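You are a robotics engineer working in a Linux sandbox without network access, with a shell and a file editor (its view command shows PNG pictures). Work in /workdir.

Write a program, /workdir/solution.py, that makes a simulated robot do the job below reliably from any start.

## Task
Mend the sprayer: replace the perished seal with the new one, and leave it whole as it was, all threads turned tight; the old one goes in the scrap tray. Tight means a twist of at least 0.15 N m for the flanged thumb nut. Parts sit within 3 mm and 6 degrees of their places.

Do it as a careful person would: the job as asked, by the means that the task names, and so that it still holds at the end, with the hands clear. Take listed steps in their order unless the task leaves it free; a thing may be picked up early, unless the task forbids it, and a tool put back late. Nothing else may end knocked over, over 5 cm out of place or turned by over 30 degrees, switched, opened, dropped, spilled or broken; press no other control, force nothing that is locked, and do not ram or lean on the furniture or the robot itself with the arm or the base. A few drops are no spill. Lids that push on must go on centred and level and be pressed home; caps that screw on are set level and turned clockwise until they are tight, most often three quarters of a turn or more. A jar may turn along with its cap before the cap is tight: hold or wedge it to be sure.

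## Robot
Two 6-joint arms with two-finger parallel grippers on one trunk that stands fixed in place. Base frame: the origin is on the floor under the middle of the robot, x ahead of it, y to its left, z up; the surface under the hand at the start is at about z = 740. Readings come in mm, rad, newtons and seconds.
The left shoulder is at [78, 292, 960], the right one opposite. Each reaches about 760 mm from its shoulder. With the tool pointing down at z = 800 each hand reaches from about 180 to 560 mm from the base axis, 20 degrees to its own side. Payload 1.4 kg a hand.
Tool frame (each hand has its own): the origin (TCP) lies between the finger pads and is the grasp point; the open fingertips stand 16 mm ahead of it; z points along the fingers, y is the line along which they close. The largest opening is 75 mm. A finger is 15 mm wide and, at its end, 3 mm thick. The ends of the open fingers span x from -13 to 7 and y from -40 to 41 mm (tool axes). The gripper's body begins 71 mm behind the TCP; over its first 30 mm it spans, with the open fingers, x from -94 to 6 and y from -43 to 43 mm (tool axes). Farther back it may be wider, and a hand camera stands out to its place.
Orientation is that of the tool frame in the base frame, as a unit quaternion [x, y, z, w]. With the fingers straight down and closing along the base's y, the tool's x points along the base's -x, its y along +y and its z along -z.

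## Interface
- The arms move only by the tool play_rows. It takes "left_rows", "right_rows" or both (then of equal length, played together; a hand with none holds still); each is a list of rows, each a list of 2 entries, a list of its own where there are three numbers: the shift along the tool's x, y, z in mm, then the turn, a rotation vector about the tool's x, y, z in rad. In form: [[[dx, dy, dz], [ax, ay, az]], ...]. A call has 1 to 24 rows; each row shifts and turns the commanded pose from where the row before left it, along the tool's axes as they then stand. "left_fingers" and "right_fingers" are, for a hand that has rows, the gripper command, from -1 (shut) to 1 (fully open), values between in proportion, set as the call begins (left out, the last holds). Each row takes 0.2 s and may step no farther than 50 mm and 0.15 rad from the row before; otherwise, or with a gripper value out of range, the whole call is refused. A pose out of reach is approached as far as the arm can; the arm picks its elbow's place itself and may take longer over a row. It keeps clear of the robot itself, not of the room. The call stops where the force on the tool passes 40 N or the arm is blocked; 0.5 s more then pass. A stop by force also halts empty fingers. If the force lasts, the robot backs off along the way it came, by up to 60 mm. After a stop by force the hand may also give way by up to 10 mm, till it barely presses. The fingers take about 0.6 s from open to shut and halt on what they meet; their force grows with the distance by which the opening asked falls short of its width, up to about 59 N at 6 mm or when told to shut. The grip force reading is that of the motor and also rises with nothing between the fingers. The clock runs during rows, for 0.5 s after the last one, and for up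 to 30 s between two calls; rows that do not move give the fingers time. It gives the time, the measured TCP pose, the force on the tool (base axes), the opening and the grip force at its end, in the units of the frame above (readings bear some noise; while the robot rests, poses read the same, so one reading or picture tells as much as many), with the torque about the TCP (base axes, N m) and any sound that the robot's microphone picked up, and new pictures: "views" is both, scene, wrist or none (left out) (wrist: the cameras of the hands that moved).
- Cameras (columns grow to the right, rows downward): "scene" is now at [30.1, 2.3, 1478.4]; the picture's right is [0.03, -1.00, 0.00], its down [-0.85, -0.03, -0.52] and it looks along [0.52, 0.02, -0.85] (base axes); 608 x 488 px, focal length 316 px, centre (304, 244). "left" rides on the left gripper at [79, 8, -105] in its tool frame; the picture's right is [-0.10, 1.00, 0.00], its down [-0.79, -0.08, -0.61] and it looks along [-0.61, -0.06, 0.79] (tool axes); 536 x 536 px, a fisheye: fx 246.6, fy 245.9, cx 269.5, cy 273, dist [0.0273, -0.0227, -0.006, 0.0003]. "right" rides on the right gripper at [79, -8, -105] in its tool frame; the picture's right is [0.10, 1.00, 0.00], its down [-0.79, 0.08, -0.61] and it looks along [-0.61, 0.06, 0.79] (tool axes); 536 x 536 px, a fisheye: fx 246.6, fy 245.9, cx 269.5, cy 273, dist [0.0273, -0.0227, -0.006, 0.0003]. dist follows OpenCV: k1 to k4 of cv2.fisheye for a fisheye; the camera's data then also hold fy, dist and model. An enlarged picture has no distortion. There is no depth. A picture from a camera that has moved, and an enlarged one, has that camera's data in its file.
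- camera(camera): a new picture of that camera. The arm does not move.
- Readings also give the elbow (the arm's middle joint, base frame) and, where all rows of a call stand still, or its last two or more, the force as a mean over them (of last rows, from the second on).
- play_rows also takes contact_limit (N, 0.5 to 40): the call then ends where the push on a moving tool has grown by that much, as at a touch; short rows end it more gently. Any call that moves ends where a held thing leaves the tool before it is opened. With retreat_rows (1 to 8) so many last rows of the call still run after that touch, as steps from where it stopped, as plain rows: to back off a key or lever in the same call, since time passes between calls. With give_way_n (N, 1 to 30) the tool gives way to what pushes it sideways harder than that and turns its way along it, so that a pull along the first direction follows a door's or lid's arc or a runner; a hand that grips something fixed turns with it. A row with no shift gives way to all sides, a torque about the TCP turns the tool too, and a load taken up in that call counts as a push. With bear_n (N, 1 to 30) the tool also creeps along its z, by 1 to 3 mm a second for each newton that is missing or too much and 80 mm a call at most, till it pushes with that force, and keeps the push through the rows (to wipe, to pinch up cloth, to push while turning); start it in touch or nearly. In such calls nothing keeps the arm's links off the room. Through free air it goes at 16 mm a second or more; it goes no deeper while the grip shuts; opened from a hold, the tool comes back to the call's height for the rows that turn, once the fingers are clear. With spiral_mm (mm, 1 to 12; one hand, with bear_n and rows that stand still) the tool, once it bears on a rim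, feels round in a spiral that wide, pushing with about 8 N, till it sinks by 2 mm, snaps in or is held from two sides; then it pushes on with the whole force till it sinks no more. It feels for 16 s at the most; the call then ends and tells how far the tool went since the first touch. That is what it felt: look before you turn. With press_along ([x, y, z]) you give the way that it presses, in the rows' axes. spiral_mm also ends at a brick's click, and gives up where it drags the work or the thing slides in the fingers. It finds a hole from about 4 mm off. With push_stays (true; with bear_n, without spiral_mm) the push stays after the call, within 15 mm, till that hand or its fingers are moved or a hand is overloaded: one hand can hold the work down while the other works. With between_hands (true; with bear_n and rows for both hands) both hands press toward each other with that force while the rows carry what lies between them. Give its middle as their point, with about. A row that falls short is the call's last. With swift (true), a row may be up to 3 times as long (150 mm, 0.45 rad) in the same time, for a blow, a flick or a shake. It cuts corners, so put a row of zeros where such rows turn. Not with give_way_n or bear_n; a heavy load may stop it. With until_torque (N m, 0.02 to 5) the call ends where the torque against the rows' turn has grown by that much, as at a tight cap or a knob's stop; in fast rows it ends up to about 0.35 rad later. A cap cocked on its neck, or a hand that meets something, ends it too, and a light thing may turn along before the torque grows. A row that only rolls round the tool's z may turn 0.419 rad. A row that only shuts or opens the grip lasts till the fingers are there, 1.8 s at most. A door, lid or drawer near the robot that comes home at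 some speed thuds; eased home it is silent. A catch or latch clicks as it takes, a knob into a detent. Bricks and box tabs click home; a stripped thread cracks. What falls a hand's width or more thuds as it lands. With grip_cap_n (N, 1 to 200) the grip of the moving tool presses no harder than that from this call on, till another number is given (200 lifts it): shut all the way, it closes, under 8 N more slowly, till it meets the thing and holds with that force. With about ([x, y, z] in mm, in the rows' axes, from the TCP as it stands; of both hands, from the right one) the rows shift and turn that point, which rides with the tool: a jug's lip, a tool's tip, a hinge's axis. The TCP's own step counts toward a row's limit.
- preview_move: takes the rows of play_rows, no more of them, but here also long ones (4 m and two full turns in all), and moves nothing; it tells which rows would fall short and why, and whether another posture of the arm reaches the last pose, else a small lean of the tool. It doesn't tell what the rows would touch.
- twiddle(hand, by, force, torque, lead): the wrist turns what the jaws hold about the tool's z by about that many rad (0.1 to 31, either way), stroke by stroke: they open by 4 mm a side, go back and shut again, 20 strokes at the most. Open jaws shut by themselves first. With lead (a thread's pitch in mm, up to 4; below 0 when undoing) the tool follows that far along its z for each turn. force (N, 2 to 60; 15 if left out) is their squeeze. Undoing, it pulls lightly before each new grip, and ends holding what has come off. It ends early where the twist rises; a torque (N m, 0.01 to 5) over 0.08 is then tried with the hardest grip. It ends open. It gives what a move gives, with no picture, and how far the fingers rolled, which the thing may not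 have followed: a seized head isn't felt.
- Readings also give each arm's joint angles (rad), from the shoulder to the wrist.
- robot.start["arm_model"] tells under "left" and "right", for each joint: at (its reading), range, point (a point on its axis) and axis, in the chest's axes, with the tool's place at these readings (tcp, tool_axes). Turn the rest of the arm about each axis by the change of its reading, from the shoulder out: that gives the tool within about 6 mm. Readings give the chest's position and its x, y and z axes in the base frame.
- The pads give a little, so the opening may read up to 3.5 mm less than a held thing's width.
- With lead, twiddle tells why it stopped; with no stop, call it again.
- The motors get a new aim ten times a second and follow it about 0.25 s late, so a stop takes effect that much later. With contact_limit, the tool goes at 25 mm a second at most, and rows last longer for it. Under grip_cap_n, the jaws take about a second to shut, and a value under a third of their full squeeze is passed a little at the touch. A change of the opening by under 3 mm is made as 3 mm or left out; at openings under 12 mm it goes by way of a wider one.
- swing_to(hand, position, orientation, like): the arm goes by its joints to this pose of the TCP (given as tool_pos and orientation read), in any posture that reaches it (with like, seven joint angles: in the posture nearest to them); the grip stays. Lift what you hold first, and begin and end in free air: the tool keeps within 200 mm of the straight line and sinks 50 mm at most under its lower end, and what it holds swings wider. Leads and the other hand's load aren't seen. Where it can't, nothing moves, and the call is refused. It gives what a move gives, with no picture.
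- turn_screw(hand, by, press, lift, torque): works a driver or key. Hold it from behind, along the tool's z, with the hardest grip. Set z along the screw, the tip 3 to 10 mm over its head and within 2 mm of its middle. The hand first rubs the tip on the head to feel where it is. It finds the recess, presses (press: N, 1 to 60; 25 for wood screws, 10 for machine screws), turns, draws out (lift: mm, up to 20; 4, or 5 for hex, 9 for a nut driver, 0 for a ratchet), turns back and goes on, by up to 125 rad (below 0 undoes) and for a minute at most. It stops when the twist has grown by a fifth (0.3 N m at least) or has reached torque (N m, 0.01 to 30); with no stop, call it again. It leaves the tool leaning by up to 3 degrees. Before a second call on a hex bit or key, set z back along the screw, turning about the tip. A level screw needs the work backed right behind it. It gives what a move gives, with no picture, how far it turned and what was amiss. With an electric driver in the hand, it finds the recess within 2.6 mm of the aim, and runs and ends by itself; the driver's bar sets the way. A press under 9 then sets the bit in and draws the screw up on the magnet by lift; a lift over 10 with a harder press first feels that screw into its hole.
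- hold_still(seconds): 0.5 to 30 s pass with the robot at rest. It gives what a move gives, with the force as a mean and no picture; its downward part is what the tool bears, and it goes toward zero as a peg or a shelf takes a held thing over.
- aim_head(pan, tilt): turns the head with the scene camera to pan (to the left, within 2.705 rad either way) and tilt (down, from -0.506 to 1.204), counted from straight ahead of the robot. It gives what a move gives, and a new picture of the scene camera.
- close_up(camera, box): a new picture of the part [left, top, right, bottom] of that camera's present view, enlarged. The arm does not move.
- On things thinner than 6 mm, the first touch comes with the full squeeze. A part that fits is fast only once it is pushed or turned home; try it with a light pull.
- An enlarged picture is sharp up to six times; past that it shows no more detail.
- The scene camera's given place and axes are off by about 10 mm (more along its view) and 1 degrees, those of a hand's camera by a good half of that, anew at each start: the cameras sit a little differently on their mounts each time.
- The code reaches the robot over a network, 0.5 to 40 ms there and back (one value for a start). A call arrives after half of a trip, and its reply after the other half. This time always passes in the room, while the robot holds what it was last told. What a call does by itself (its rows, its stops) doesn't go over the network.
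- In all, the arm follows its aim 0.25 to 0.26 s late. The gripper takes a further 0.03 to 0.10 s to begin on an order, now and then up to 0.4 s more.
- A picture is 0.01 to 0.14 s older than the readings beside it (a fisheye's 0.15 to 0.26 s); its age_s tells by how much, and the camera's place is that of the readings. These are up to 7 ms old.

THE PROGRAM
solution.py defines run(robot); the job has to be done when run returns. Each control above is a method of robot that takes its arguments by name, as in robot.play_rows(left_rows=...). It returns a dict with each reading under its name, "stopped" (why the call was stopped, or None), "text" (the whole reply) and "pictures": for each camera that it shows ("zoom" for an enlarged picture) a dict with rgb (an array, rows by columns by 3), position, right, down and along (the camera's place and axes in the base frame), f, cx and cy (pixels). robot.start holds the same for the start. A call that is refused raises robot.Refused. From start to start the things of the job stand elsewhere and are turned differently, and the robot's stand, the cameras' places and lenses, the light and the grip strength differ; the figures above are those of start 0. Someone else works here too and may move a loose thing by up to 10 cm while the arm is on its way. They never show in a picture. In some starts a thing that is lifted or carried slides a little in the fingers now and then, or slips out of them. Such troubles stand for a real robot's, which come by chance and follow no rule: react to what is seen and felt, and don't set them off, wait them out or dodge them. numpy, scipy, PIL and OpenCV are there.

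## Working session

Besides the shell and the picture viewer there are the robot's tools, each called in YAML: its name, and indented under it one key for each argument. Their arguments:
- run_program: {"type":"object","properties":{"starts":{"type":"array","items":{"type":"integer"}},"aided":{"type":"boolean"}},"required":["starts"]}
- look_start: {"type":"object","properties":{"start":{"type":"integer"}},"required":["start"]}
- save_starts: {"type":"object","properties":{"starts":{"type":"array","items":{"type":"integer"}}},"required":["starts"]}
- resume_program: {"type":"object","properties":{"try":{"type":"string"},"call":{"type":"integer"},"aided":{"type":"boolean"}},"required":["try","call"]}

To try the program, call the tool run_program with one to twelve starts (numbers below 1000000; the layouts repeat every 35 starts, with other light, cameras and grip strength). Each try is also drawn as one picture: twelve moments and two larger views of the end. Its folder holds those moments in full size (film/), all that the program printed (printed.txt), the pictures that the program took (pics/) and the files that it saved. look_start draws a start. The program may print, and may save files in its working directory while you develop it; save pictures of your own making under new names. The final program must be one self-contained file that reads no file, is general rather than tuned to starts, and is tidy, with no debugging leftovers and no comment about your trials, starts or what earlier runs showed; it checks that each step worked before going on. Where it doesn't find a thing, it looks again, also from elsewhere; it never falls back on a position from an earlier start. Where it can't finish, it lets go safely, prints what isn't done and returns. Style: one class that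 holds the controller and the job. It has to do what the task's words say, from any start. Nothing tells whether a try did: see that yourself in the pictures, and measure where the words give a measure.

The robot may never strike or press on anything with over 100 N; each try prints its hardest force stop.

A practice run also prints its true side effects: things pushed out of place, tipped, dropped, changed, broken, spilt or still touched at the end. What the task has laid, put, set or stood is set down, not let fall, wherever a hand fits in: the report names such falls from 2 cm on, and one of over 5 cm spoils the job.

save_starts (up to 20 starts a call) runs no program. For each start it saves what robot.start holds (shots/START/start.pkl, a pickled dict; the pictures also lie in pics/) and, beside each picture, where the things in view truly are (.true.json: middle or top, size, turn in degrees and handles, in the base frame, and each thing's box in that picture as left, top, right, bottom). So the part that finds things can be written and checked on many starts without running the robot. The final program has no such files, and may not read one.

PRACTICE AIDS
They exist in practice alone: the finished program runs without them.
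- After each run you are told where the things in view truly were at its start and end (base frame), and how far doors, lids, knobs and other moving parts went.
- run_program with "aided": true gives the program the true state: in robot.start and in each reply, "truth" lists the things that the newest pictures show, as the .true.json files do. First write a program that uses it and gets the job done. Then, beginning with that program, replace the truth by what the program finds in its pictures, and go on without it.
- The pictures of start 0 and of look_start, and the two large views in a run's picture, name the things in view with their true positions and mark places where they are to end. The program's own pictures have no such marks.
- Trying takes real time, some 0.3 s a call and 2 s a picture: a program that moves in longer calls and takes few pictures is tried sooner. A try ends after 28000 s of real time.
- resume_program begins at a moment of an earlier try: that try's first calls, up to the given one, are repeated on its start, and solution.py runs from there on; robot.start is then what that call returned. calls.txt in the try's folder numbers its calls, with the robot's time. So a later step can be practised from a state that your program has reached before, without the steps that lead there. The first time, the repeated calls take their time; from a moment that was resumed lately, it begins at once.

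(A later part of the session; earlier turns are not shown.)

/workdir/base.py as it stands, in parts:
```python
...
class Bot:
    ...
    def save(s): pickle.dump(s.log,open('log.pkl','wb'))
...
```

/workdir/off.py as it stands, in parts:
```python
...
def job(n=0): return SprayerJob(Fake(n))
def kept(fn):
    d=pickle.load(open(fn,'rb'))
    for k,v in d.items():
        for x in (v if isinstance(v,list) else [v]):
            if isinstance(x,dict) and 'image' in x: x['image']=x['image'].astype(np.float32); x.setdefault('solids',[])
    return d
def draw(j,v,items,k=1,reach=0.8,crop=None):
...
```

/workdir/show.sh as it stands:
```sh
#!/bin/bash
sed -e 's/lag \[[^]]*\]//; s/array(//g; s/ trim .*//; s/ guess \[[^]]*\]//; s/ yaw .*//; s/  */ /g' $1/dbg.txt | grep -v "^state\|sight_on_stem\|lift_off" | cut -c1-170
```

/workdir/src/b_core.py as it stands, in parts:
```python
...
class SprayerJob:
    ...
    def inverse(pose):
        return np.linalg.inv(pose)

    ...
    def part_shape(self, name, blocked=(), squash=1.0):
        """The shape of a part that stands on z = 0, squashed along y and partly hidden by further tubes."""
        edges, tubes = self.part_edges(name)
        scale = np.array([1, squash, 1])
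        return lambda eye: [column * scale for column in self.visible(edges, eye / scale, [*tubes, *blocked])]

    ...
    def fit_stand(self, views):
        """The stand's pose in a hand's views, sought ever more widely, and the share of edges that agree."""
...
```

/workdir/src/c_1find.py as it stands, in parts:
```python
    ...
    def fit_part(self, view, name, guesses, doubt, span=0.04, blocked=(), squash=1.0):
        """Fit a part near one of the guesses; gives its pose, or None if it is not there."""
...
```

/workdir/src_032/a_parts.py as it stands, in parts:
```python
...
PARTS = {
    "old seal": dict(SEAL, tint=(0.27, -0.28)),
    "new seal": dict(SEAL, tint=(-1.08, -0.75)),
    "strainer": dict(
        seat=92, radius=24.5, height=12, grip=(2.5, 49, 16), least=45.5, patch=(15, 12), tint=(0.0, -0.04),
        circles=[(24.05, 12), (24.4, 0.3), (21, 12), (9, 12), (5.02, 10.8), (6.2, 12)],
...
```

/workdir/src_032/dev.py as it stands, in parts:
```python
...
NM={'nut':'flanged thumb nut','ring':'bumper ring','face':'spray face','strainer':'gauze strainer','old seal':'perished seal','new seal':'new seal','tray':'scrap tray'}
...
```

```bash
cd /workdir && for s in 027_start39 027_start75 034_start117; do ./show.sh runs/$s | awk '/mount_part ring/{f=1} f{print} /thread_on/{if(f)exit}' | grep -a "fit nut\|stand\|fingers" | head -10; echo; done
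```

```text
 [467] fit nut q0.84 ([-102.54, -91.92, -2.71]), [0.16, 0.41])) true [-104.0, -84.0, 0.0] tilt 0
[470 t645.4] fingers 0 34 l [-103.29 -90.59 21.83] F [-0.1, 0.0, 3.5] T [-0.01, 0.1, -0.05] w 27.2 32.7
 [473] fit nut q0.84 ([-102.15, -91.77, 16.11]), [-0.03, -0.31])) true [-104.0, -83.0, 17.0] tilt 0
 [477] fit nut q0.85 ([ -1.05, 0.6 , 157.21]), [ 0.75, -0.08])) true [-4.0, 2.0, 161.0] tilt 0
 [477] stand l True n1 q0.80 [-0.73 -2.11 1.72 0.08 0.07 -0.02]
 [480] fit nut q0.86 ([ -0.72, -0.35, 143.97]), [0.03, 0.06])) true [-4.0, 3.0, 146.0] tilt 1
 [480] stand l True n1 q0.81 [-0.23 0.33 -0.36 -0.07 -0.06 -0.01]
 [492] fit nut q0.81 ([ 0.74, -0.29, 144.36]), [-0.39, 0.02])) true [-2.0, 3.0, 147.0] tilt 1
 [492] stand l True n1 q0.80 [-0.14 0.03 -0.19 -0.01 0.01 -0.01]
 [516] fit nut q0.84 ([ -0.13, 2.43, 144.6 ]), [-0.17, 0.12])) true [-2.0, 6.0, 148.0] tilt 1

 [433] fit nut q0.87 ([-110.46, 76.32, -1.85]), [0.07, 0.17])) true [-109.0, 78.0, 0.0] tilt 0
[436 t596.3] fingers 0 34 r [-113.42 73.56 20.05] F [0.0, 0.3, 2.4] T [-0.03, 0.07, -0.02] w 26.7 33.0
 [439] fit nut q0.90 ([-109.72, 77.04, 20.05]), [0.09, 0.32])) true [-111.0, 77.0, 22.0] tilt 0
 [443] fit nut q0.92 ([ -0.78, -1.34, 157.31]), [0.83, 0.05])) true [-5.0, -2.0, 161.0] tilt 0
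 [443] stand r True n1 q0.76 [-0.65 1.36 1.57 -0.03 0.03 -0. ]
 [449] fit nut q0.93 ([ -0.33, -1.03, 143.79]), [0.01, 0.53])) true [-4.0, -2.0, 145.0] tilt 0
 [449] stand r True n1 q0.78 [-0.43 -0.11 -0.28 0.02 0.01 0.04]
 [464] fit nut q0.91 ([ 0.67, 0.25, 144.82]), [-0.45, -0.17])) true [-2.0, -2.0, 147.0] tilt 1
 [464] stand r True n1 q0.81 [ 0.45 -0.64 0.46 -0.01 0.01 -0.01]

 [478] fit nut q0.87 ([-107.44, -93.4 , -1.73]), [0.04, 0.38])) true [-102.0, -89.0, 0.0] tilt 0
[484 t725.4] fingers 0 34 l [-105.88 -94.34 24.63] F [0.1, 0.5, -1.3] T [0.01, 0.03, 0.0] w 44.6 30.6
[485 t726.5] fingers 52.6 None l [-105.04 -95.57 25.84] F [0.3, 0.6, -0.7] T [-0.02, -0.02, 0.0] w 52.4 0.1
 [491] fit nut q0.85 ([-106.68, -98.82, -0.44]), [0.01, 0.54])) true [-101.0, -95.0, 0.0] tilt 0
[497 t737.7] fingers 0 34 l [-107.8 -98.31 24.62] F [-0.3, 0.4, -0.1] T [0.02, 0.02, -0.01] w 26.7 32.9
 [500] fit nut q0.89 ([-106.66, -97.51, 19.89]), [-0.9 , 1.55])) true [-103.0, -94.0, 20.0] tilt 0
 [512] fit nut q0.86 ([-109.12, -95.03, -1.45]), [0.11, 0.45])) true [-105.0, -92.0, 0.0] tilt 0
[519 t758.8] fingers 0 34 l [-108.65 -93.54 23.44] F [0.1, -0.1, 1.8] T [0.0, 0.01, -0.02] w 27.0 32.7
 [522] fit nut q0.86 ([-107.99, -97.11, 28.83]), [-0.47, 0.7 ])) true [-103.0, -93.0, 29.0] tilt 1
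 [526] fit nut q0.89 ([ -1.83, 3.12, 160.4 ]), [ 1.44, -0.86])) true [0.0, 3.0, 161.0] tilt 1
```

```bash
cd /workdir && cat > t45.py <<'E'
from off import *
j=job(); ims=[]
for f in ['runs/027_start39/k/0480_obs.pkl','runs/027_start75/k/0449_obs.pkl']:
    d=kept(f); vs=d['views']; v=vs[1]; j.stack=d['stack']; name,ih=d['held']; sh=j.part_shape(name)
    T=j.fit_part(v,name,[d['tool']@ih],(10,10,10,.1,.1,.01),.06)
    im=draw(j,v,[(sh,T)],2,.5)
    for w in vs: w['solids'].append((j.inverse(w['pose'])@T,[(-1,o+1,b-1,t+1) for _,o,b,t in PARTS[name]['tubes']],()))
    S,s=j.fit_stand(vs); print((j.inverse(S)@T)[:3,3],s,{k:t['centre'] for k,t in d['truth'].items() if k in NM.values()})
    im2=draw(j,v,[(j.stand_shape,S)],2,.6); base=draw(j,v,[],2); m=(im2!=base).any(-1); im[m]=im2[m]
    ims.append(im[100:1000,150:950])
Image.fromarray(np.hstack(ims)).save('/tmp/a.png')
E
python3 t45.py
```

```text
[ -1.14   0.18 143.56] 0.8145363408521303 {'new seal': [364.0, 11.0, 827.0], 'gauze strainer': [364.0, 11.0, 838.0], 'spray face': [365.0, 12.0, 854.0], 'bumper ring': [364.0, 12.0, 859.0], 'flanged thumb nut': [361.0, 14.0, 896.0], 'perished seal': [319.0, -252.0, 749.0], 'scrap tray': [320.0, -251.0, 755.0]}
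[ -0.96  -1.13 143.41] 0.7951515151515152 {'new seal': [465.0, -39.0, 827.0], 'gauze strainer': [465.0, -38.0, 838.0], 'spray face': [465.0, -39.0, 854.0], 'bumper ring': [464.0, -39.0, 859.0], 'flanged thumb nut': [461.0, -41.0, 895.0], 'perished seal': [414.0, -305.0, 749.0], 'scrap tray': [412.0, -303.0, 755.0]}
```

View /tmp/a.png

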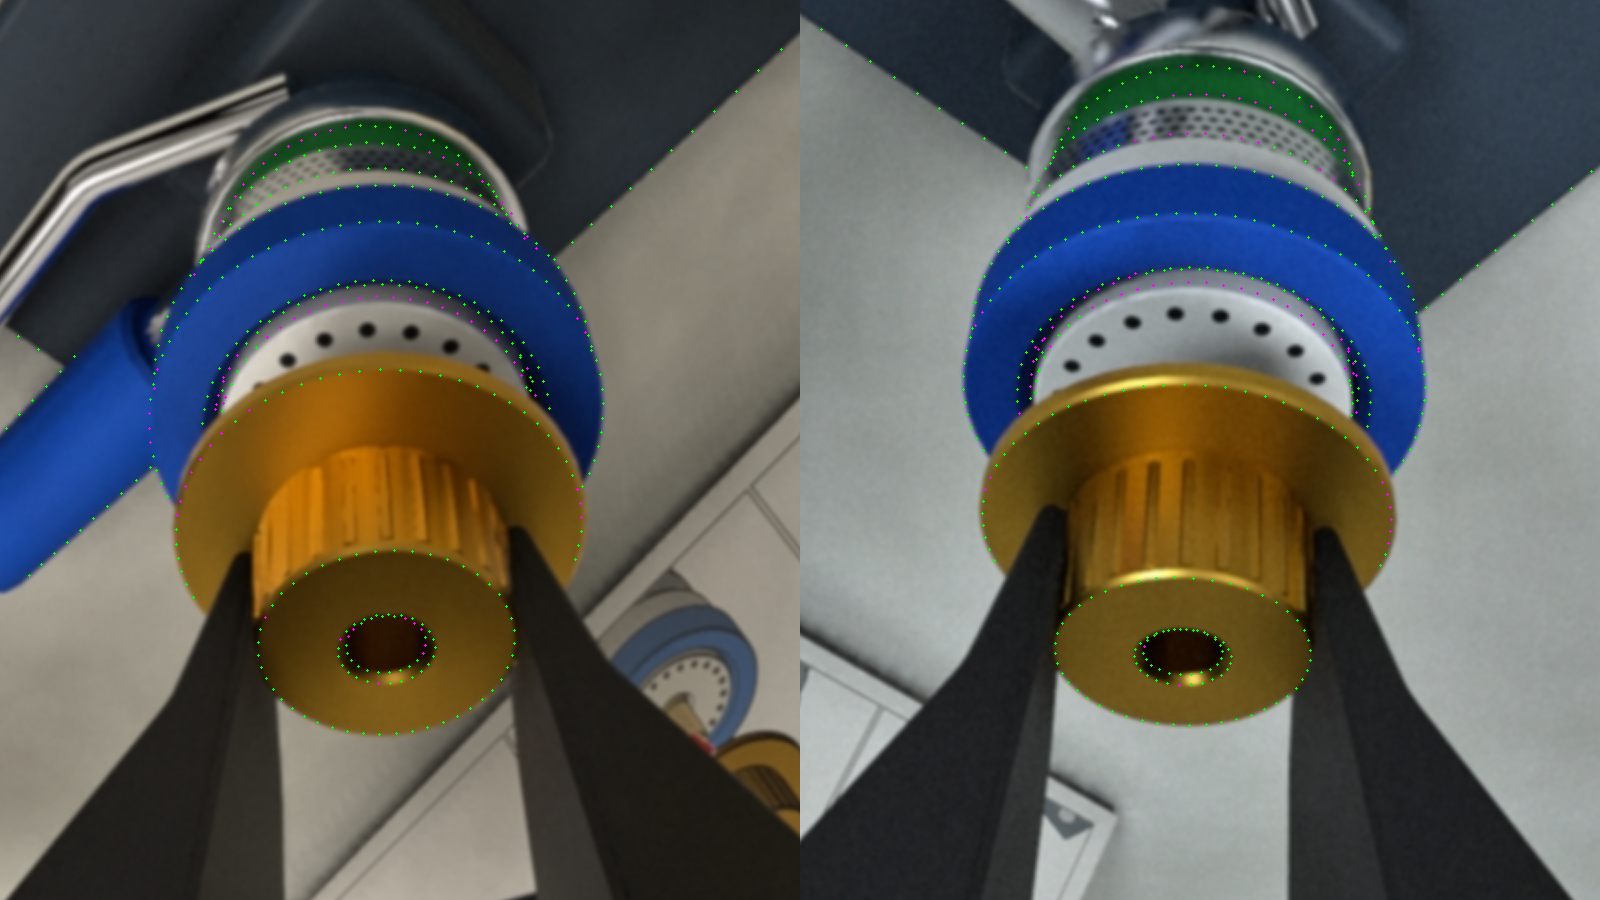

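```bash
cd /workdir && wc -l src/*.py && cat b.sh fin.sh && cat src/a_head.py src/a_parts.py
```

```text
   25 src/a_head.py
   52 src/a_parts.py
  600 src/b_core.py
  148 src/c_1find.py
  163 src/c_2hand.py
  513 src/c_3steps.py
   93 src/dev.py
    4 src/z_run.py
 1598 total
#!/bin/bash
cd /workdir; cat src/a_head.py src/a_parts.py src/b_core.py $(ls src/c_*.py 2>/dev/null) src/dev.py $1 > solution.py; python3 -m py_compile solution.py
#!/bin/bash
cd /workdir; cat src/a_head.py src/a_parts.py src/b_core.py src/c_*.py src/z_run.py > solution.py; python3 -m py_compile solution.py
"""Mend the sprayer: strip the valve, scrap the perished seal, rebuild it on the new one.

Lengths are in mm and poses are 4 x 4 matrices. The bench frame has its origin on the
table under the valve's stem, z up and -y along the valve's handle.
"""
from contextlib import suppress

import cv2
import numpy as np
from scipy.optimize import least_squares
from scipy.spatial.transform import Rotation

UP = np.array([0.0, 0.0, 1.0])
STILL = [[0, 0, 0], [0, 0, 0]]
HANDS = ("left", "right")
SIDE = {"left": 1, "right": -1}
JOINTS = [0, 1, 3, 4, 5, 6]
TABLE_Z = 740.0
PLATFORM_X = 180.0
STEM_TOP = 139.0
THREAD_TOP = 131.3
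PITCH = 1.25
TIGHT = 0.3
HARD_GRIP = 55
ABOVE_SEAL = ("strainer", "face", "ring", "nut")
PLATE = (55.0, 85.1)
FINGER_OUTLINE = (
    ([(7, 39.0, 12.6), (7, 39.73, 10.22), (7, 40.84, 4.12), (7, 42.37, -4.32), (7, 43.81, -11.98)], 2.0),
    ([(7, 38.0, 13.4), (7, 38.8, 13.4)], 0.2),
    ([(3.6, 37.5, 16.2), (-4.5, 37.5, 16.25)], 1.0),
    ([(-6.6, 37.5, 15.5), (-12.55, 37.5, 9.12), (-18.87, 37.5, 2.11), (-22.9, 37.5, -3.66)], 1.5),
)
PINCH = np.array([1.0, 0.0, 13.0])
FINGERTIP = np.array([3.0, 0.0, 16.3])
CAMERA = np.array([79.0, 0.0, -105.0])

# Heights count from a part's foot. seat: where the foot belongs on the stem. circles: edges, as
# (radius, height). tubes: the body, as (inner, outer, bottom, top). patch: a circle on which it
# has its tint, log(red / green) and log(blue / green). grip: the fingertips' height, the width
# there and the squeeze. least: the smallest opening that this grip may read.
SEAL = dict(
    seat=82, radius=22.5, height=10, grip=(2.5, 45, 14), least=40.5, soft=True, patch=(14, 10),
    circles=[(22.4, 9.55), (22.35, 0.2), (5.02, 8.85), (6.2, 10.1)], tubes=[(5, 22.4, 0, 9.5)])
PARTS = {
    "old seal": dict(SEAL, tint=(0.27, -0.28)),
    "new seal": dict(SEAL, tint=(-1.08, -0.75)),
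    "strainer": dict(
        seat=92, radius=24.5, height=12, grip=(2.5, 49, 16), least=45.5, patch=(15, 12), tint=(0.0, -0.04),
        circles=[(24.05, 12), (24.4, 0.3), (21, 12), (9, 12), (5.02, 10.8), (6.2, 12)],
        tubes=[(5, 24.3, 0, 11.6)]),
    "face": dict(
        seat=104, radius=26.5, height=20, grip=(13, 40, 18), least=36.5, patch=(11, 20), tint=(0.02, -0.07),
        circles=[(26.5, 9.25), (26.5, 0.25), (20, 19.74), (19.97, 10.2), (5.02, 19.02), (6.25, 20.2)],
        tubes=[(5, 26.5, 0, 9.3), (5, 20, 9, 19.7)]),
    "ring": dict(
        seat=114, radius=29, height=10, grip=(2.5, 58, 25), least=24, soft=True, patch=(25.5, 10), tint=(-0.95, 0.78),
        circles=[(29, 9.3), (29, 0.22), (20.76, 8.3), (20.78, 1.03), (22.24, 9.91)],
        tubes=[(20.8, 29, 0, 9.2)]),
    "nut": dict(
        seat=124, radius=23.5, height=20, grip=(7, 28, 34), least=24.5, patch=(10, 20), tint=(0.22, -1.07),
        circles=[(23.5, 2.4), (13.8, 19.7), (4.3, 19.1), (5.24, 19.85)],
        tubes=[(4.3, 23.5, 0, 2.4), (4.3, 14, 1.5, 19.6)]),
    "tray": dict(radius=65, height=30, patch=(30, 4), tint=(1.5, -0.13)),
}
UPTURNED = {
    "face": dict(
        PARTS["face"], grip=(12, 53, 18), least=49.5,
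        circles=[(26.5, 19.5), (26.5, 10.5), (5.02, 19.0), (6.25, 20.1)],
        tubes=[(5, 26.5, 10.7, 19.6), (5, 20, 0.3, 11)]),
    "nut": dict(
        PARTS["nut"], grip=(12, 47, 25), least=43.5,
        circles=[(23.5, 19.8), (23.5, 17.6), (4.3, 19.1), (5.24, 20)],
        tubes=[(4.3, 23.5, 17.6, 19.8), (4.3, 14, 0.4, 18.5)]),
}
VALVE_TUBES = [(-1, 25, 62, 82), (-1, 15, 45, 63), (-1, 4.45, 81, 125), (-1, 3.4, 124, STEM_TOP)]
BARE_TINTS = {0.0: (0.02, -0.08), 8.0: (0.17, -1.33)}
```

```bash
cd /workdir && cat src/b_core.py
```

```text
class Unfinished(Exception):
    """A step could not be done."""


class Dropped(Exception):
    """The held part has left the fingers."""


class SprayerJob:
    """The controller of both arms, their cameras and the job."""

    def __init__(self, robot):
        self.robot = robot
        self.now = robot.start
        chest = self.pose(np.array(self.now["chest axes"]).T, self.now["chest position"])
        self.arm = {hand: self.arm_model(self.now["arm_model"][hand], chest) for hand in HANDS}
        self.room = self.pose(at=(0, 0, -TABLE_Z))
        self.base = {hand: self.room for hand in HANDS}
        self.offsets = {hand: np.zeros(6) for hand in HANDS}
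        self.mount = {hand: np.eye(4) for hand in HANDS}
        self.trim = {hand: np.eye(4) for hand in HANDS}
        self.sightings = {hand: [] for hand in HANDS}
        self.aim = {hand: self.joints(hand) for hand in HANDS}
        play = np.array([4, 10, 10, 7, 5, 5]) * 1e-3
        self.play = {hand: np.array([-play, play]) for hand in HANDS}
        self.parts = dict(PARTS)
        self.stack = ["old seal", *ABOVE_SEAL]
        self.lying = {}
        self.held = {hand: None for hand in HANDS}
        self.hand, self.lean, self.facing, self.stroke = "left", 0.0, 0.0, (0.0, 0.0)
        self.active = self.handover = None

    # ------------------------------------------------------------------ geometry

    @staticmethod
    def pose(turn=None, at=(0, 0, 0)):
        """A pose from a rotation (matrix or rotation vector) and a position."""
        pose = np.eye(4)
        if turn is not None:
            turn = np.asarray(turn, float)
            pose[:3, :3] = turn if turn.ndim == 2 else cv2.Rodrigues(turn)[0]
        pose[:3, 3] = at
        return pose

    @staticmethod
    def inverse(pose):
        return np.linalg.inv(pose)

    @staticmethod
    def apply(pose, points):
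        return np.asarray(points, float) @ pose[:3, :3].T + pose[:3, 3]

    @staticmethod
    def unit(vectors):
        return vectors / np.maximum(np.linalg.norm(vectors, axis=-1, keepdims=True), 1e-9)

    @staticmethod
    def gap(goal, pose):
        """The shift and the turn that lead from pose to goal, as six numbers."""
        turn = Rotation.from_matrix(goal[:3, :3] @ pose[:3, :3].T).as_rotvec()
        return np.r_[goal[:3, 3] - pose[:3, 3], turn]

    def nudged(self, pose, shift=(0, 0, 0), turn=(0, 0, 0), about=None):
        """The pose turned about a point (its own origin by default) and shifted."""
        about = pose[:3, 3] if about is None else np.asarray(about, float)
        return self.pose(turn, about + shift) @ self.pose(at=-about) @ pose

    def stance(self, at, heading, lean):
        """A tool pose with the fingers down and leaning toward the heading, away from the camera."""
        turn = Rotation.from_euler("ZY", [heading, -lean]).as_matrix()
        return self.pose(turn @ np.diag([-1.0, 1.0, -1.0]), at)

    # ------------------------------------------------------------------ kinematics

    def arm_model(self, model, chest):
        left, _, right = np.linalg.svd(np.array(model["tool_axes"]).T)
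        return dict(
            at=np.array(model["at"])[JOINTS],
            range=np.array(model["range"])[JOINTS],
            points=self.apply(chest, np.array(model["point"])[JOINTS]),
            axes=self.unit(np.array(model["axis"])[JOINTS] @ chest[:3, :3].T),
            tool=chest @ self.pose(left @ right, model["tcp"]))

    def forward(self, hand, angles):
        """The tool's pose in the robot's frame and its Jacobian."""
        arm, pose, axes, points = self.arm[hand], np.eye(4), [], []
        for axis, point, angle in zip(arm["axes"], arm["points"], angles - arm["at"]):
            axes.append(pose[:3, :3] @ axis)
            points.append(self.apply(pose, point))
            joint = self.pose(axis * angle)
            joint[:3, 3] = point - joint[:3, :3] @ point
            pose = pose @ joint
        pose = pose @ arm["tool"]
        return pose, np.hstack([np.cross(axes, pose[:3, 3] - points), axes]).T

    def solve(self, hand, goal, angles):
        """Joint readings that bring the tool to a bench pose, and by how much they miss it."""
        goal = self.inverse(self.base[hand]) @ self.inverse(self.trim[hand]) @ goal
        low, high = self.arm[hand]["range"].T
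        low = np.maximum(low + 0.04, [-9, -9, 0.4, -9, -9, -9])
        weight = np.array([1, 1, 1, 200, 200, 200])
        for _ in range(40):
            pose, jacobian = self.forward(hand, angles + self.offsets[hand])
            miss = self.gap(goal, pose) * weight
            if np.linalg.norm(miss) < 0.02:
                break
            jacobian = jacobian * weight[:, None]
            step = np.linalg.solve(jacobian.T @ jacobian + 9 * np.eye(6), jacobian.T @ miss)
            angles = np.clip(angles + step * min(1, 0.3 / np.abs(step).max()), low, high - 0.04)
        return angles, np.linalg.norm(miss)

    def read_pose(self, hand):
        turn = Rotation.from_quat(self.now[hand + "_orientation"]).as_matrix()
        return self.pose(turn, self.now[hand + "_tool_pos"])

    def joints(self, hand):
        """The joint readings, sharpened with the finer reading of the tool's pose."""
        angles = np.array(self.now[hand + "_joint angles"])[JOINTS]
        pose, jacobian = self.forward(hand, angles)
        noise = np.diag([0.1] * 3 + [1e-3] * 3) ** 2 / 8e-4 ** 2
        miss = self.gap(self.read_pose(hand), pose)
        return angles + jacobian.T @ np.linalg.solve(jacobian @ jacobian.T + noise, miss)

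    def tool(self, hand):
        """Where the tool truly is in the bench frame, as far as is known."""
        return self.tool_at(hand, self.joints(hand))

    def tool_at(self, hand, angles):
        return self.trim[hand] @ self.base[hand] @ self.forward(hand, angles + self.offsets[hand])[0]

    def heading(self, hand, at):
        """The direction from the shoulder to a point."""
        away = np.asarray(at) - self.apply(self.base[hand], self.arm[hand]["points"][0])
        return np.arctan2(away[1], away[0])

    def ahead(self, hand, at):
        """How far a point lies ahead of the platform that the arms stand on."""
        return self.apply(self.inverse(self.base[hand]), at)[0] - PLATFORM_X

    def reaches(self, hand, goal):
        angles, miss = self.solve(hand, goal, self.arm[hand]["at"])
        return miss < 0.5 and angles[2] > 0.65

    def learn(self, hand, seen):
        """Take in a tool pose seen by the camera: refit the joints' offsets and the robot's stand."""
        self.sightings[hand].append((self.joints(hand), seen))
        kept = []
        for angles, pose in reversed(self.sightings[hand]):
            if all(np.abs(angles - other).max() > 0.08 for other, _ in kept):
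                kept.append((angles, pose))
        self.sightings[hand] = kept[::-1]

        def base(x):
            return self.pose(x[9] * UP, x[6:9]) @ self.room

        def misses(x):
            rows = [x / np.array([0.03, 0.03, 0.03, 0.05, 0.05, 0.05, 15, 15, 2, 0.04])]
            for angles, pose in kept:
                miss = self.gap(pose, base(x) @ self.forward(hand, angles + x[:6])[0])
                rows.append(miss / np.array([0.8] * 3 + [0.006] * 3))
            return np.concatenate(rows)

        x = least_squares(misses, np.zeros(10), x_scale=[0.01] * 6 + [4] * 3 + [0.01], max_nfev=6).x
        self.offsets[hand], self.base[hand], self.trim[hand] = x[:6], base(x), np.eye(4)
        self.trim[hand] = self.pose(at=seen[:3, 3] - self.tool(hand)[:3, 3])

    # ------------------------------------------------------------------ motion

    def call(self, name, **arguments):
        reply = getattr(self.robot, name)(**arguments)
        if "left_tool_pos" in reply:
            self.now = reply
        return reply

    def play_rows(self, hand, rows, **options):
        for first in range(0, len(rows), 24):
            reply = self.call("play_rows", **{hand + "_rows": rows[first:first + 24]}, **options)
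            short = "out of reach" in reply["text"]
            if short or reply["stopped"]:
                self.aim[hand] = self.joints(hand) + short * self.play[hand].mean(0)
            if self.held[hand] and reply[hand + "_grip_width"] < self.parts[self.held[hand][0]]["least"] - 6:
                raise Dropped
            if short or reply["stopped"]:
                return False
        return True

    def row(self, pose, way):
        """A shift and a turn as a row, which counts along the tool's axes."""
        return (np.reshape(way, (2, 3)) @ pose[:3, :3]).tolist()

    def follow(self, hand, path, free=True, **options):
        """Lead the tool through bench poses, one a row, pulling each joint across its play."""
        angles = anchor = self.joints(hand)
        play, last, rows = self.play[hand], self.forward(hand, self.aim[hand])[0], []
        for goal in path:
            angles, miss = self.solve(hand, goal, angles)
            if miss > 30:
                raise Unfinished(f"a place is out of the {hand} arm's reach")
            anchor = np.clip(anchor, angles - 0.004, angles + 0.004)
            way = (angles - anchor) / 0.004
            shares = np.array([1 - way, 1 + way]) / 2
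            self.aim[hand] = angles + (shares * play).sum(0)
            whole = self.gap(self.forward(hand, self.aim[hand])[0], last)
            parts = int(np.ceil(max(np.linalg.norm(whole[:3]) / 48, np.linalg.norm(whole[3:]) / 0.145, 1)))
            for _ in range(parts):
                rows.append(self.row(last, whole / parts))
                last = self.nudged(last, whole[:3] / parts, whole[3:] / parts)
        if not self.play_rows(hand, rows, **options):
            return False
        if free:
            play += 0.4 * shares * np.clip(angles - self.joints(hand), -0.02, 0.02)
            np.clip(play, -0.05, 0.05, out=play)
        return True

    def clear_of_body(self, hand, *goals):
        """Whether the arm keeps off the robot's own body on a way through these poses."""
        poses = [self.aim[hand]] + [self.solve(hand, goal, self.arm[hand]["at"])[0] for goal in goals]
        poses = [self.forward(hand, angles)[0] for angles in poses]
        rows = [self.row(last, self.gap(pose, last)) for last, pose in zip(poses, poses[1:])]
        return "robot's body" not in self.call("preview_move", **{hand + "_rows": rows})["text"]

    def bearing(self, hand, tool):
        """The direction that a tool pose faces, within half a turn of the arm's own."""
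        own = self.heading(hand, tool[:3, 3])
        return own + (np.arctan2(-tool[0, 1], tool[1, 1]) - own + np.pi) % (2 * np.pi) - np.pi

    def line_of_poses(self, hand, start, goal, speed):
        """Poses from start to goal at up to speed mm a row, easing in and out."""
        spin = (self.bearing(hand, goal) - self.bearing(hand, start)) * UP
        way = self.gap(self.nudged(goal, turn=-spin), start)
        length = max(np.linalg.norm(way[:3]), np.linalg.norm(way[3:] + spin) * 230)
        count = int(1.5 * length / speed + min(2, length / 4)) + 1
        shares = (1 - np.cos(np.pi * np.arange(1, count + 1) / count)) / 2
        return [self.nudged(self.nudged(start, s * way[:3], s * way[3:]), turn=s * spin) for s in shares]

    def move(self, hand, *goals, speed=35.0, free=True):
        """Go in straight lines through poses; a grip that merely slackens is no reason to stop."""
        for _ in range(3):
            path = [self.tool(hand)]
            for goal in goals:
                path += self.line_of_poses(hand, path[-1], goal, speed)
            if self.follow(hand, path[1:], free):
                return True
            if "left the tool" not in (self.now["stopped"] or ""):
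                break
            self.play_rows(hand, [STILL] * 2)
        return False

    def bend(self, hand, goal):
        """Go to a pose by turning all joints evenly, as a wide turn of the wrist needs."""
        start, end = self.joints(hand), self.solve(hand, goal, self.arm[hand]["at"])[0]
        shares = (1 - np.cos(np.linspace(0, np.pi, 25)[1:])) / 2
        return self.follow(hand, [self.tool_at(hand, start + share * (end - start)) for share in shares])

    def settle(self, hand, goal, within=0.6, speed=20.0, tries=8):
        """Go to a pose in free air and creep up on it until the readings agree."""
        play = self.play[hand].copy()
        for _ in range(tries):
            miss = self.gap(goal, self.tool(hand))
            if np.linalg.norm(miss[:3]) < within and np.linalg.norm(miss[3:]) < 0.015 * max(1, within):
                return True
            if not self.move(hand, goal, speed=speed):
                break
        if np.linalg.norm(self.gap(goal, self.tool(hand))[:3]) < within + 2:
            return True
        self.play[hand] = play
        return False

    def fingers(self, hand, opening, force=None):
        """Set the opening, or shut with a force; gives the opening that results."""
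        options = {hand + "_fingers": float(np.clip(opening / 37.5 - 1, -1, 1))}
        if force:
            options["grip_cap_n"] = force
        for _ in range(2):
            if self.play_rows(hand, [STILL] * (4 if force else 2), **options):
                break
        return self.now[hand + "_grip_width"]

    # ------------------------------------------------------------------ pictures

    def view(self, picture, hand=None):
        """A picture with its camera's pose in the bench frame."""
        left, _, right = np.linalg.svd(np.array([picture[k] for k in ("right", "down", "along")]).T)
        camera = self.pose(left @ right, picture["position"])
        solids = []
        if hand:
            on_tool = self.mount[hand] @ self.inverse(self.read_pose(hand)) @ camera
            camera = self.tool(hand) @ on_tool
            solids.append((self.inverse(on_tool), (), self.hand_boxes(self.now[hand + "_grip_width"])))
        else:
            camera = self.room @ camera
        image = cv2.GaussianBlur(picture["rgb"].astype(np.float32), (0, 0), 0.8)
        return dict(pose=camera, eye=camera[:3, 3], image=image, dist=picture.get("dist"), solids=solids,
                    f=np.array([picture["f"], picture.get("fy", picture["f"])]),
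                    centre=np.array([picture["cx"], picture["cy"]]))

    def look(self, camera):
        picture = self.call("camera", camera=camera)["pictures"][camera]
        return self.view(picture, camera if camera in HANDS else None)

    def zoom(self, camera, whole, at, radius):
        """An enlarged picture of a ball round a point, which the whole view shows."""
        height, width = whole["image"].shape[:2]
        half = np.clip(whole["f"][0] * radius / np.linalg.norm(at - whole["eye"]), 40, 130)
        half = half * np.array([width / height, 1])
        middle = np.clip(self.project(whole, at), half, np.array([width, height]) - half)
        box = [int(v) for v in (*(middle - half), *(middle + half))]
        picture = self.call("close_up", camera=camera, box=box)["pictures"]["zoom"]
< truncated lines 310-356 >
... shape, pose, reach):
        """Pair the shape's visible edge points with the picture's edges within reach mm."""
        points, tangents = shape(self.apply(self.inverse(pose), view["eye"]))
        points, tangents = self.apply(pose, points), tangents @ pose[:3, :3].T
        pixels = self.project(view, points)
        keep = self.shows(view, pixels)
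        for place, tubes, boxes in view["solids"]:
            local = self.inverse(view["pose"] @ place)
            keep &= ~self.hidden(self.apply(local, points), self.apply(local, view["eye"]), tubes, boxes)
        if keep.sum() < 3:
            return None
        points, pixels = points[keep], pixels[keep]
        along = self.unit(self.project(view, points + 0.2 * tangents[keep]) - pixels)
        normals = along[:, ::-1] * [-1, 1]
        reach = max(1.5, reach * view["f"][0] / np.linalg.norm(points.mean(0) - view["eye"]))
        offsets, strength = self.edge_offsets(view, pixels, normals, reach)
        slopes = np.stack([((self.project(view, points + 0.1 * axis) - pixels) * normals).sum(1) * 10
                           for axis in np.eye(3)], 1)
        return points, slopes, offsets, np.clip((strength - 1.5) / 5, 0, 1), np.full(len(points), reach / 3)

    def fit(self, views, shape, pose, reaches, middle=(0, 0, 0), doubt=(30, 30, 30, 0.2, 0.2, 0.2), prior=None):
        """Refine a shape's pose on the edges; gives the pose and the share of edge points that agree."""
        prior = pose if prior is None else prior
        stiffness, centre = np.diag(1 / np.square(doubt, dtype=float)), self.pose(at=middle)
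        for reach in reaches:
            pairs = [pair for pair in (self.match(view, shape, pose, reach) for view in views) if pair]
            if not pairs:
                return pose, 0.0
            points, slopes, offsets, trust, spread = map(np.concatenate, zip(*pairs))
            pivot = self.apply(pose, middle)
            jacobian = np.hstack([slopes, np.cross(points - pivot, slopes)])
            pull, step = stiffness @ self.gap(prior @ centre, pose @ centre), np.zeros(6)
            for _ in range(6):
                weight = trust / (1 + ((offsets - jacobian @ step) / spread) ** 2) ** 2 / (2 * spread) ** 2
                step = np.linalg.solve(stiffness + jacobian.T @ (jacobian * weight[:, None]),
                                       pull + jacobian.T @ (weight * offsets))
            pose = self.nudged(pose, step[:3], step[3:], pivot)
        return pose, float(np.mean((np.abs(offsets - jacobian @ step) < 2 * spread) * (trust > 0.2)))

    @staticmethod
    def edge_field(view, blur):
        """The direction of the edges at each pixel (as a doubled angle), whatever their contrast."""
        image = np.sqrt(view["image"] + 10)
        gx, gy = cv2.Sobel(image, cv2.CV_32F, 1, 0) / 8, cv2.Sobel(image, cv2.CV_32F, 0, 1) / 8
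        xx, xy, yy = (gx * gx).mean(2), (gx * gy).mean(2), (gy * gy).mean(2)
        return cv2.GaussianBlur(np.dstack([xx - yy, 2 * xy]) / (xx + yy + 0.04)[..., None], (0, 0), blur)

    def agreement(self, view, field, points, tangents):
        """For each row of edge points, how well the picture's edges run along them."""
        pixels = self.project(view, points)
        u, v = np.moveaxis(self.unit(self.project(view, points + 0.5 * tangents) - pixels), -1, 0)
        edges = self.sample(field, pixels)
        return ((edges[..., 0] * (v * v - u * u) - edges[..., 1] * 2 * u * v) * self.shows(view, pixels)).mean(1)

    def sweep(self, view, shape, poses, middle, span, step, keep=4):
        """Swing each pose about the camera by up to span rad; gives the poses that suit the edges best."""
        field, eye, found = self.edge_field(view, max(1.0, 0.6 * step * view["f"][0])), view["eye"], []
        grid = np.arange(-span, span + 1e-9, step)
        for pose in poses:
            points, tangents = shape(self.apply(self.inverse(pose), eye))
            sight = self.unit(self.apply(pose, middle) - eye)
            across = self.unit(np.cross(sight, view["pose"][:3, 1]))
            turns = (grid[:, None, None] * across + grid[:, None] * np.cross(sight, across)).reshape(-1, 3)
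            swings = Rotation.from_rotvec(turns).as_matrix().transpose(0, 2, 1)
            merit = self.agreement(view, field, (self.apply(pose, points) - eye) @ swings + eye,
                                   tangents @ pose[:3, :3].T @ swings)
            found.append((merit.max(), self.nudged(pose, turn=turns[merit.argmax()], about=eye)))
        return [pose for _, pose in sorted(found, key=lambda item: -item[0])[:keep]]

    # ------------------------------------------------------------------ shapes

    @staticmethod
    def circle(radius, z, centre=(0, 0)):
        angles = np.linspace(0, 2 * np.pi, int(12 + 2.5 * radius), endpoint=False)
        cos, sin = np.cos(angles), np.sin(angles)
        return (np.stack([centre[0] + radius * cos, centre[1] + radius * sin, z + 0 * cos], 1),
                np.stack([-sin, cos, 0 * cos], 1))

    def line(self, start, end, spacing):
        start, way = np.asarray(start, float), np.subtract(end, start)
        count = max(1, int(np.linalg.norm(way) / spacing))
        return start + ((np.arange(count) + 0.5) / count)[:, None] * way, np.tile(self.unit(way), (count, 1))

    def rod(self, start, end, radius, eye, spacing):
        """The two outlines of a cylinder."""
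        axis = self.unit(np.subtract(end, start))
        toward = eye - start - axis * (axis @ (eye - start))
        cos = min(1.0, radius / np.linalg.norm(toward))
        toward = self.unit(toward)
        sides = [radius * (cos * toward + s * np.sqrt(1 - cos * cos) * np.cross(axis, toward)) for s in (-1, 1)]
        return [self.line(start + side, end + side, spacing) for side in sides]

    def hidden(self, points, eye, tubes=(), boxes=()):
        """Which points a tube about z (radii, heights) or a box hides from the eye."""
        steps = np.r_[np.arange(0.7, 12, 0.7), np.arange(12, 40, 1.5), np.arange(40, 170, 3.0)]
        rays = points[:, None] + steps[:, None] * self.unit(eye - points)[:, None]
        radius, z = np.hypot(rays[..., 0], rays[..., 1]), rays[..., 2]
        inside = np.zeros(radius.shape, bool)
        for inner, outer, bottom, top in tubes:
            inside |= (radius > inner + 0.4) & (radius < outer - 0.4) & (z > bottom + 0.4) & (z < top - 0.4)
        for low, high in boxes:
            inside |= ((rays > low) & (rays < high)).all(-1)
        return inside.any(1)

    def visible(self, edges, eye, tubes=(), boxes=()):
        points, tangents = (np.vstack(column) for column in zip(*edges))
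        keep = ~self.hidden(points, eye, tubes, boxes)
        return points[keep], tangents[keep]

    def finger_shape(self, eye):
        """The outline of the fully open fingertips in the tool's frame."""
        edges = [self.line(np.multiply(start, (1, side, 1)), np.multiply(end, (1, side, 1)), spacing)
                 for outline, spacing in FINGER_OUTLINE for start, end in zip(outline, outline[1:])
                 for side in (-1, 1)]
        return self.visible(edges, eye)

    @staticmethod
    def hand_boxes(opening):
        """Boxes in the tool's frame that hold the fingers and the gripper's body."""
        boxes = [((-95, -45, -150), (8, 45, -68))]
        for back, top, bottom, thick in ((-10, 8, 16.5, 4), (-24, -4, 10, 6), (-45, -24, -4, 12), (-95, -90, -24, 28)):
            inner, outer = opening / 2 + 0.5, opening / 2 + thick
            boxes += [((back, inner, top), (7.5, outer, bottom)), ((back, -outer, top), (7.5, -inner, bottom))]
        return boxes

    def part_edges(self, name, z=0.0):
        part = self.parts[name]
        return ([self.circle(radius, z + height) for radius, height in part["circles"]],
                [(inner, outer, z + bottom, z + top) for inner, outer, bottom, top in part["tubes"]])

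    def part_shape(self, name, blocked=(), squash=1.0):
        """The shape of a part that stands on z = 0, squashed along y and partly hidden by further tubes."""
        edges, tubes = self.part_edges(name)
        scale = np.array([1, squash, 1])
        return lambda eye: [column * scale for column in self.visible(edges, eye / scale, [*tubes, *blocked])]

    def stand_shape(self, eye):
        """The shape of the stand with the parts that are on it now."""
        edges, tubes = [self.circle(2.96, STEM_TOP), self.circle(4.45, 125.3)], list(VALVE_TUBES)
        edges += self.rod(84 * UP, 124 * UP, 4.45, eye, 1.5) + self.rod(126 * UP, 137.5 * UP, 3.95, eye, 1.0)
        if not self.stack:
            edges.append(self.circle(25, 82))
        for axis, (half, other) in enumerate((PLATE, PLATE[::-1])):
            for side in (-1, 1):
                out, along = side * np.eye(3)[axis], (other - 5) * np.eye(3)[1 - axis]
                middle = out * (half - 0.2) + UP * (4.2 if eye @ out > half else 11.7)
                edges.append(self.line(middle - along, middle + along, 5.0))
        edges += [self.circle(5.15, 15.4, (x, y)) for x in (-42.25, 42.25) for y in (-72.25, 72.25)]
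        for name in self.stack:
            more, solid = self.part_edges(name, self.parts[name]["seat"])
            edges, tubes = edges + more, tubes + solid
        handle = self.rod(np.array([0, -65, 39.8]), np.array([0, -122, 30.6]), 12.7, eye, 5.0)
        block = ((-22, -25, 0), (22, 25, 45))
        pieces = (self.visible(edges, eye, tubes, [block, ((-12, -127, 20), (12, -14, 55))]),
                  self.visible(handle, eye, tubes, [block]))
        return tuple(np.vstack(column) for column in zip(*pieces))

    # ------------------------------------------------------------------ finding the stand

    def top_view(self, view, x, y, z):
        """The picture as seen from straight above, on the grid x by y at height z, and what of it is shown."""
        points = np.stack([*np.meshgrid(x, y, indexing="ij"), np.full((len(x), len(y)), float(z))], -1)
        pixels = self.project(view, points)
        return self.sample(view["image"], pixels), self.shows(view, pixels)

    def dark_plates(self, view):
        """The likeliest places and turns of the stand's plate, a dark oblong on a light table."""
        x, y = np.arange(250, 720, 4.0), np.arange(-500, 500, 4.0)
        light = np.log(self.top_view(view, x, y, 10)[0].mean(2) + 15)
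        u, v = np.meshgrid(*[np.arange(-132, 133, 4.0)] * 2, indexing="ij")
        yaws, merits = np.arange(0, np.pi, np.pi / 18), []
        for yaw in yaws:
            a, b = u * np.cos(yaw) + v * np.sin(yaw), v * np.cos(yaw) - u * np.sin(yaw)
            within = np.abs(a) < PLATE[0], np.abs(b) < PLATE[1]
            zones = [within[0] & within[1]]
            zones += [within[1] & (np.abs(s * a - PLATE[0] - 14) < 8) for s in (-1, 1)]
            zones += [within[0] & (np.abs(s * b - PLATE[1] - 14) < 8) for s in (-1, 1)]
            means = [cv2.filter2D(light, -1, zone / zone.sum()) for zone in zones]
            merits.append(np.min(means[1:], 0) + np.mean(means[1:], 0) - 2 * means[0])
        merits = np.array(merits)
        for _ in range(3):
            k, i, j = np.unravel_index(merits.argmax(), merits.shape)
            merits[:, np.hypot(x[:, None] - x[i], y - y[j]) < 100] = -np.inf
            yield np.array([x[i], y[j], 0]), yaws[k]

    def find_stand(self):
        """Find the stand with the head's camera and make it the origin of the bench frame."""
        whole, middle, doubt = self.look("scene"), 50 * UP, (30, 30, 10, 0.02, 0.02, 0.2)
        for at, yaw in self.dark_plates(whole):
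            near = self.zoom("scene", whole, at + middle, 170)
            guesses = [self.pose((yaw + half + turn) * UP, at)
                       for half in (0, np.pi) for turn in (-0.2, -0.1, 0, 0.1, 0.2)]
            stand, share = max((self.fit([near], self.stand_shape, guess, (6, 4, 3, 2, 1.5), middle, doubt)
                                for guess in self.sweep(near, self.stand_shape, guesses, middle, 0.04, 0.004)),
                               key=lambda fit: fit[1])
            if share > 0.55:
                foot = self.at_height(near, self.apply(stand, middle), middle[2]) - middle
                self.room = self.inverse(self.pose(np.arctan2(stand[1, 0], stand[0, 0]) * UP, foot)) @ self.room
                self.base = {hand: self.room for hand in HANDS}
                return True
        return False

    def find_fingers(self, hand):
        """See where the open fingertips are, which tells how the hand's camera sits on its mount."""
        tool, middle, whole = self.tool(hand), 10 * UP, self.look(hand)
        tips = self.apply(tool, middle)
        guesses = [self.nudged(tool, (tips - whole["eye"]) * k) for k in np.arange(-0.12, 0.13, 0.04)]
        views = [dict(view, solids=[]) for view in (whole, self.zoom(hand, whole, tips, 56))]
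        doubt = (30, 30, 30, 0.02, 0.02, 0.02)
        seen, share = max((self.fit(views, self.finger_shape,
                                    self.nudged(tool, self.apply(guess, middle) - tips),
                                    (3, 2, 1, 1, 0.6, 0.4), middle, doubt)
                           for guess in self.sweep(whole, self.finger_shape, guesses, middle, 0.14, 0.008)),
                          key=lambda fit: fit[1])
        if share < 0.75:
            return False
        self.mount[hand] = self.inverse(seen) @ tool @ self.mount[hand]
        return True

    def fit_stand(self, views):
        """The stand's pose in a hand's views, sought ever more widely, and the share of edges that agree."""
        middle, here, fine = 70 * UP, np.eye(4), (3, 2, 1.2, 0.8, 0.6)
        best = self.fit(views, self.stand_shape, here, fine, middle)
        sight = middle - views[0]["eye"]
        for size, span in ((0.025, 0.06), (0.08, 0.22)):
            if best[1] > 0.75:
                break
            guesses = [self.nudged(here, sight * depth, self.unit(sight) * roll + UP * yaw, middle)
                       for depth in (-size, 0, size) for roll in (-size, 0, size) for yaw in (-size, 0, size)]
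            coarse = np.array([6, 5, 4, 3, 2]) * (0.3 + 9 * size)
            for guess in self.sweep(views[0], self.stand_shape, guesses, middle, span, span / 14, 6):
                guess = self.fit(views[:1], self.stand_shape, guess, coarse, middle)[0]
                best = max(best, self.fit(views, self.stand_shape, guess, fine, middle), key=lambda fit: fit[1])
        return best

    def sight_stand(self, hand, views):
        """Correct the arm's model and a hand's views by the stand in them; tells whether it was seen."""
        stand, share = self.fit_stand(views)
        if share < 0.62:
            return False
        self.learn(hand, self.inverse(stand) @ self.tool(hand))
        for view in views:
            view["pose"] = self.inverse(stand) @ view["pose"]
            view["eye"] = view["pose"][:3, 3]
        return True
```

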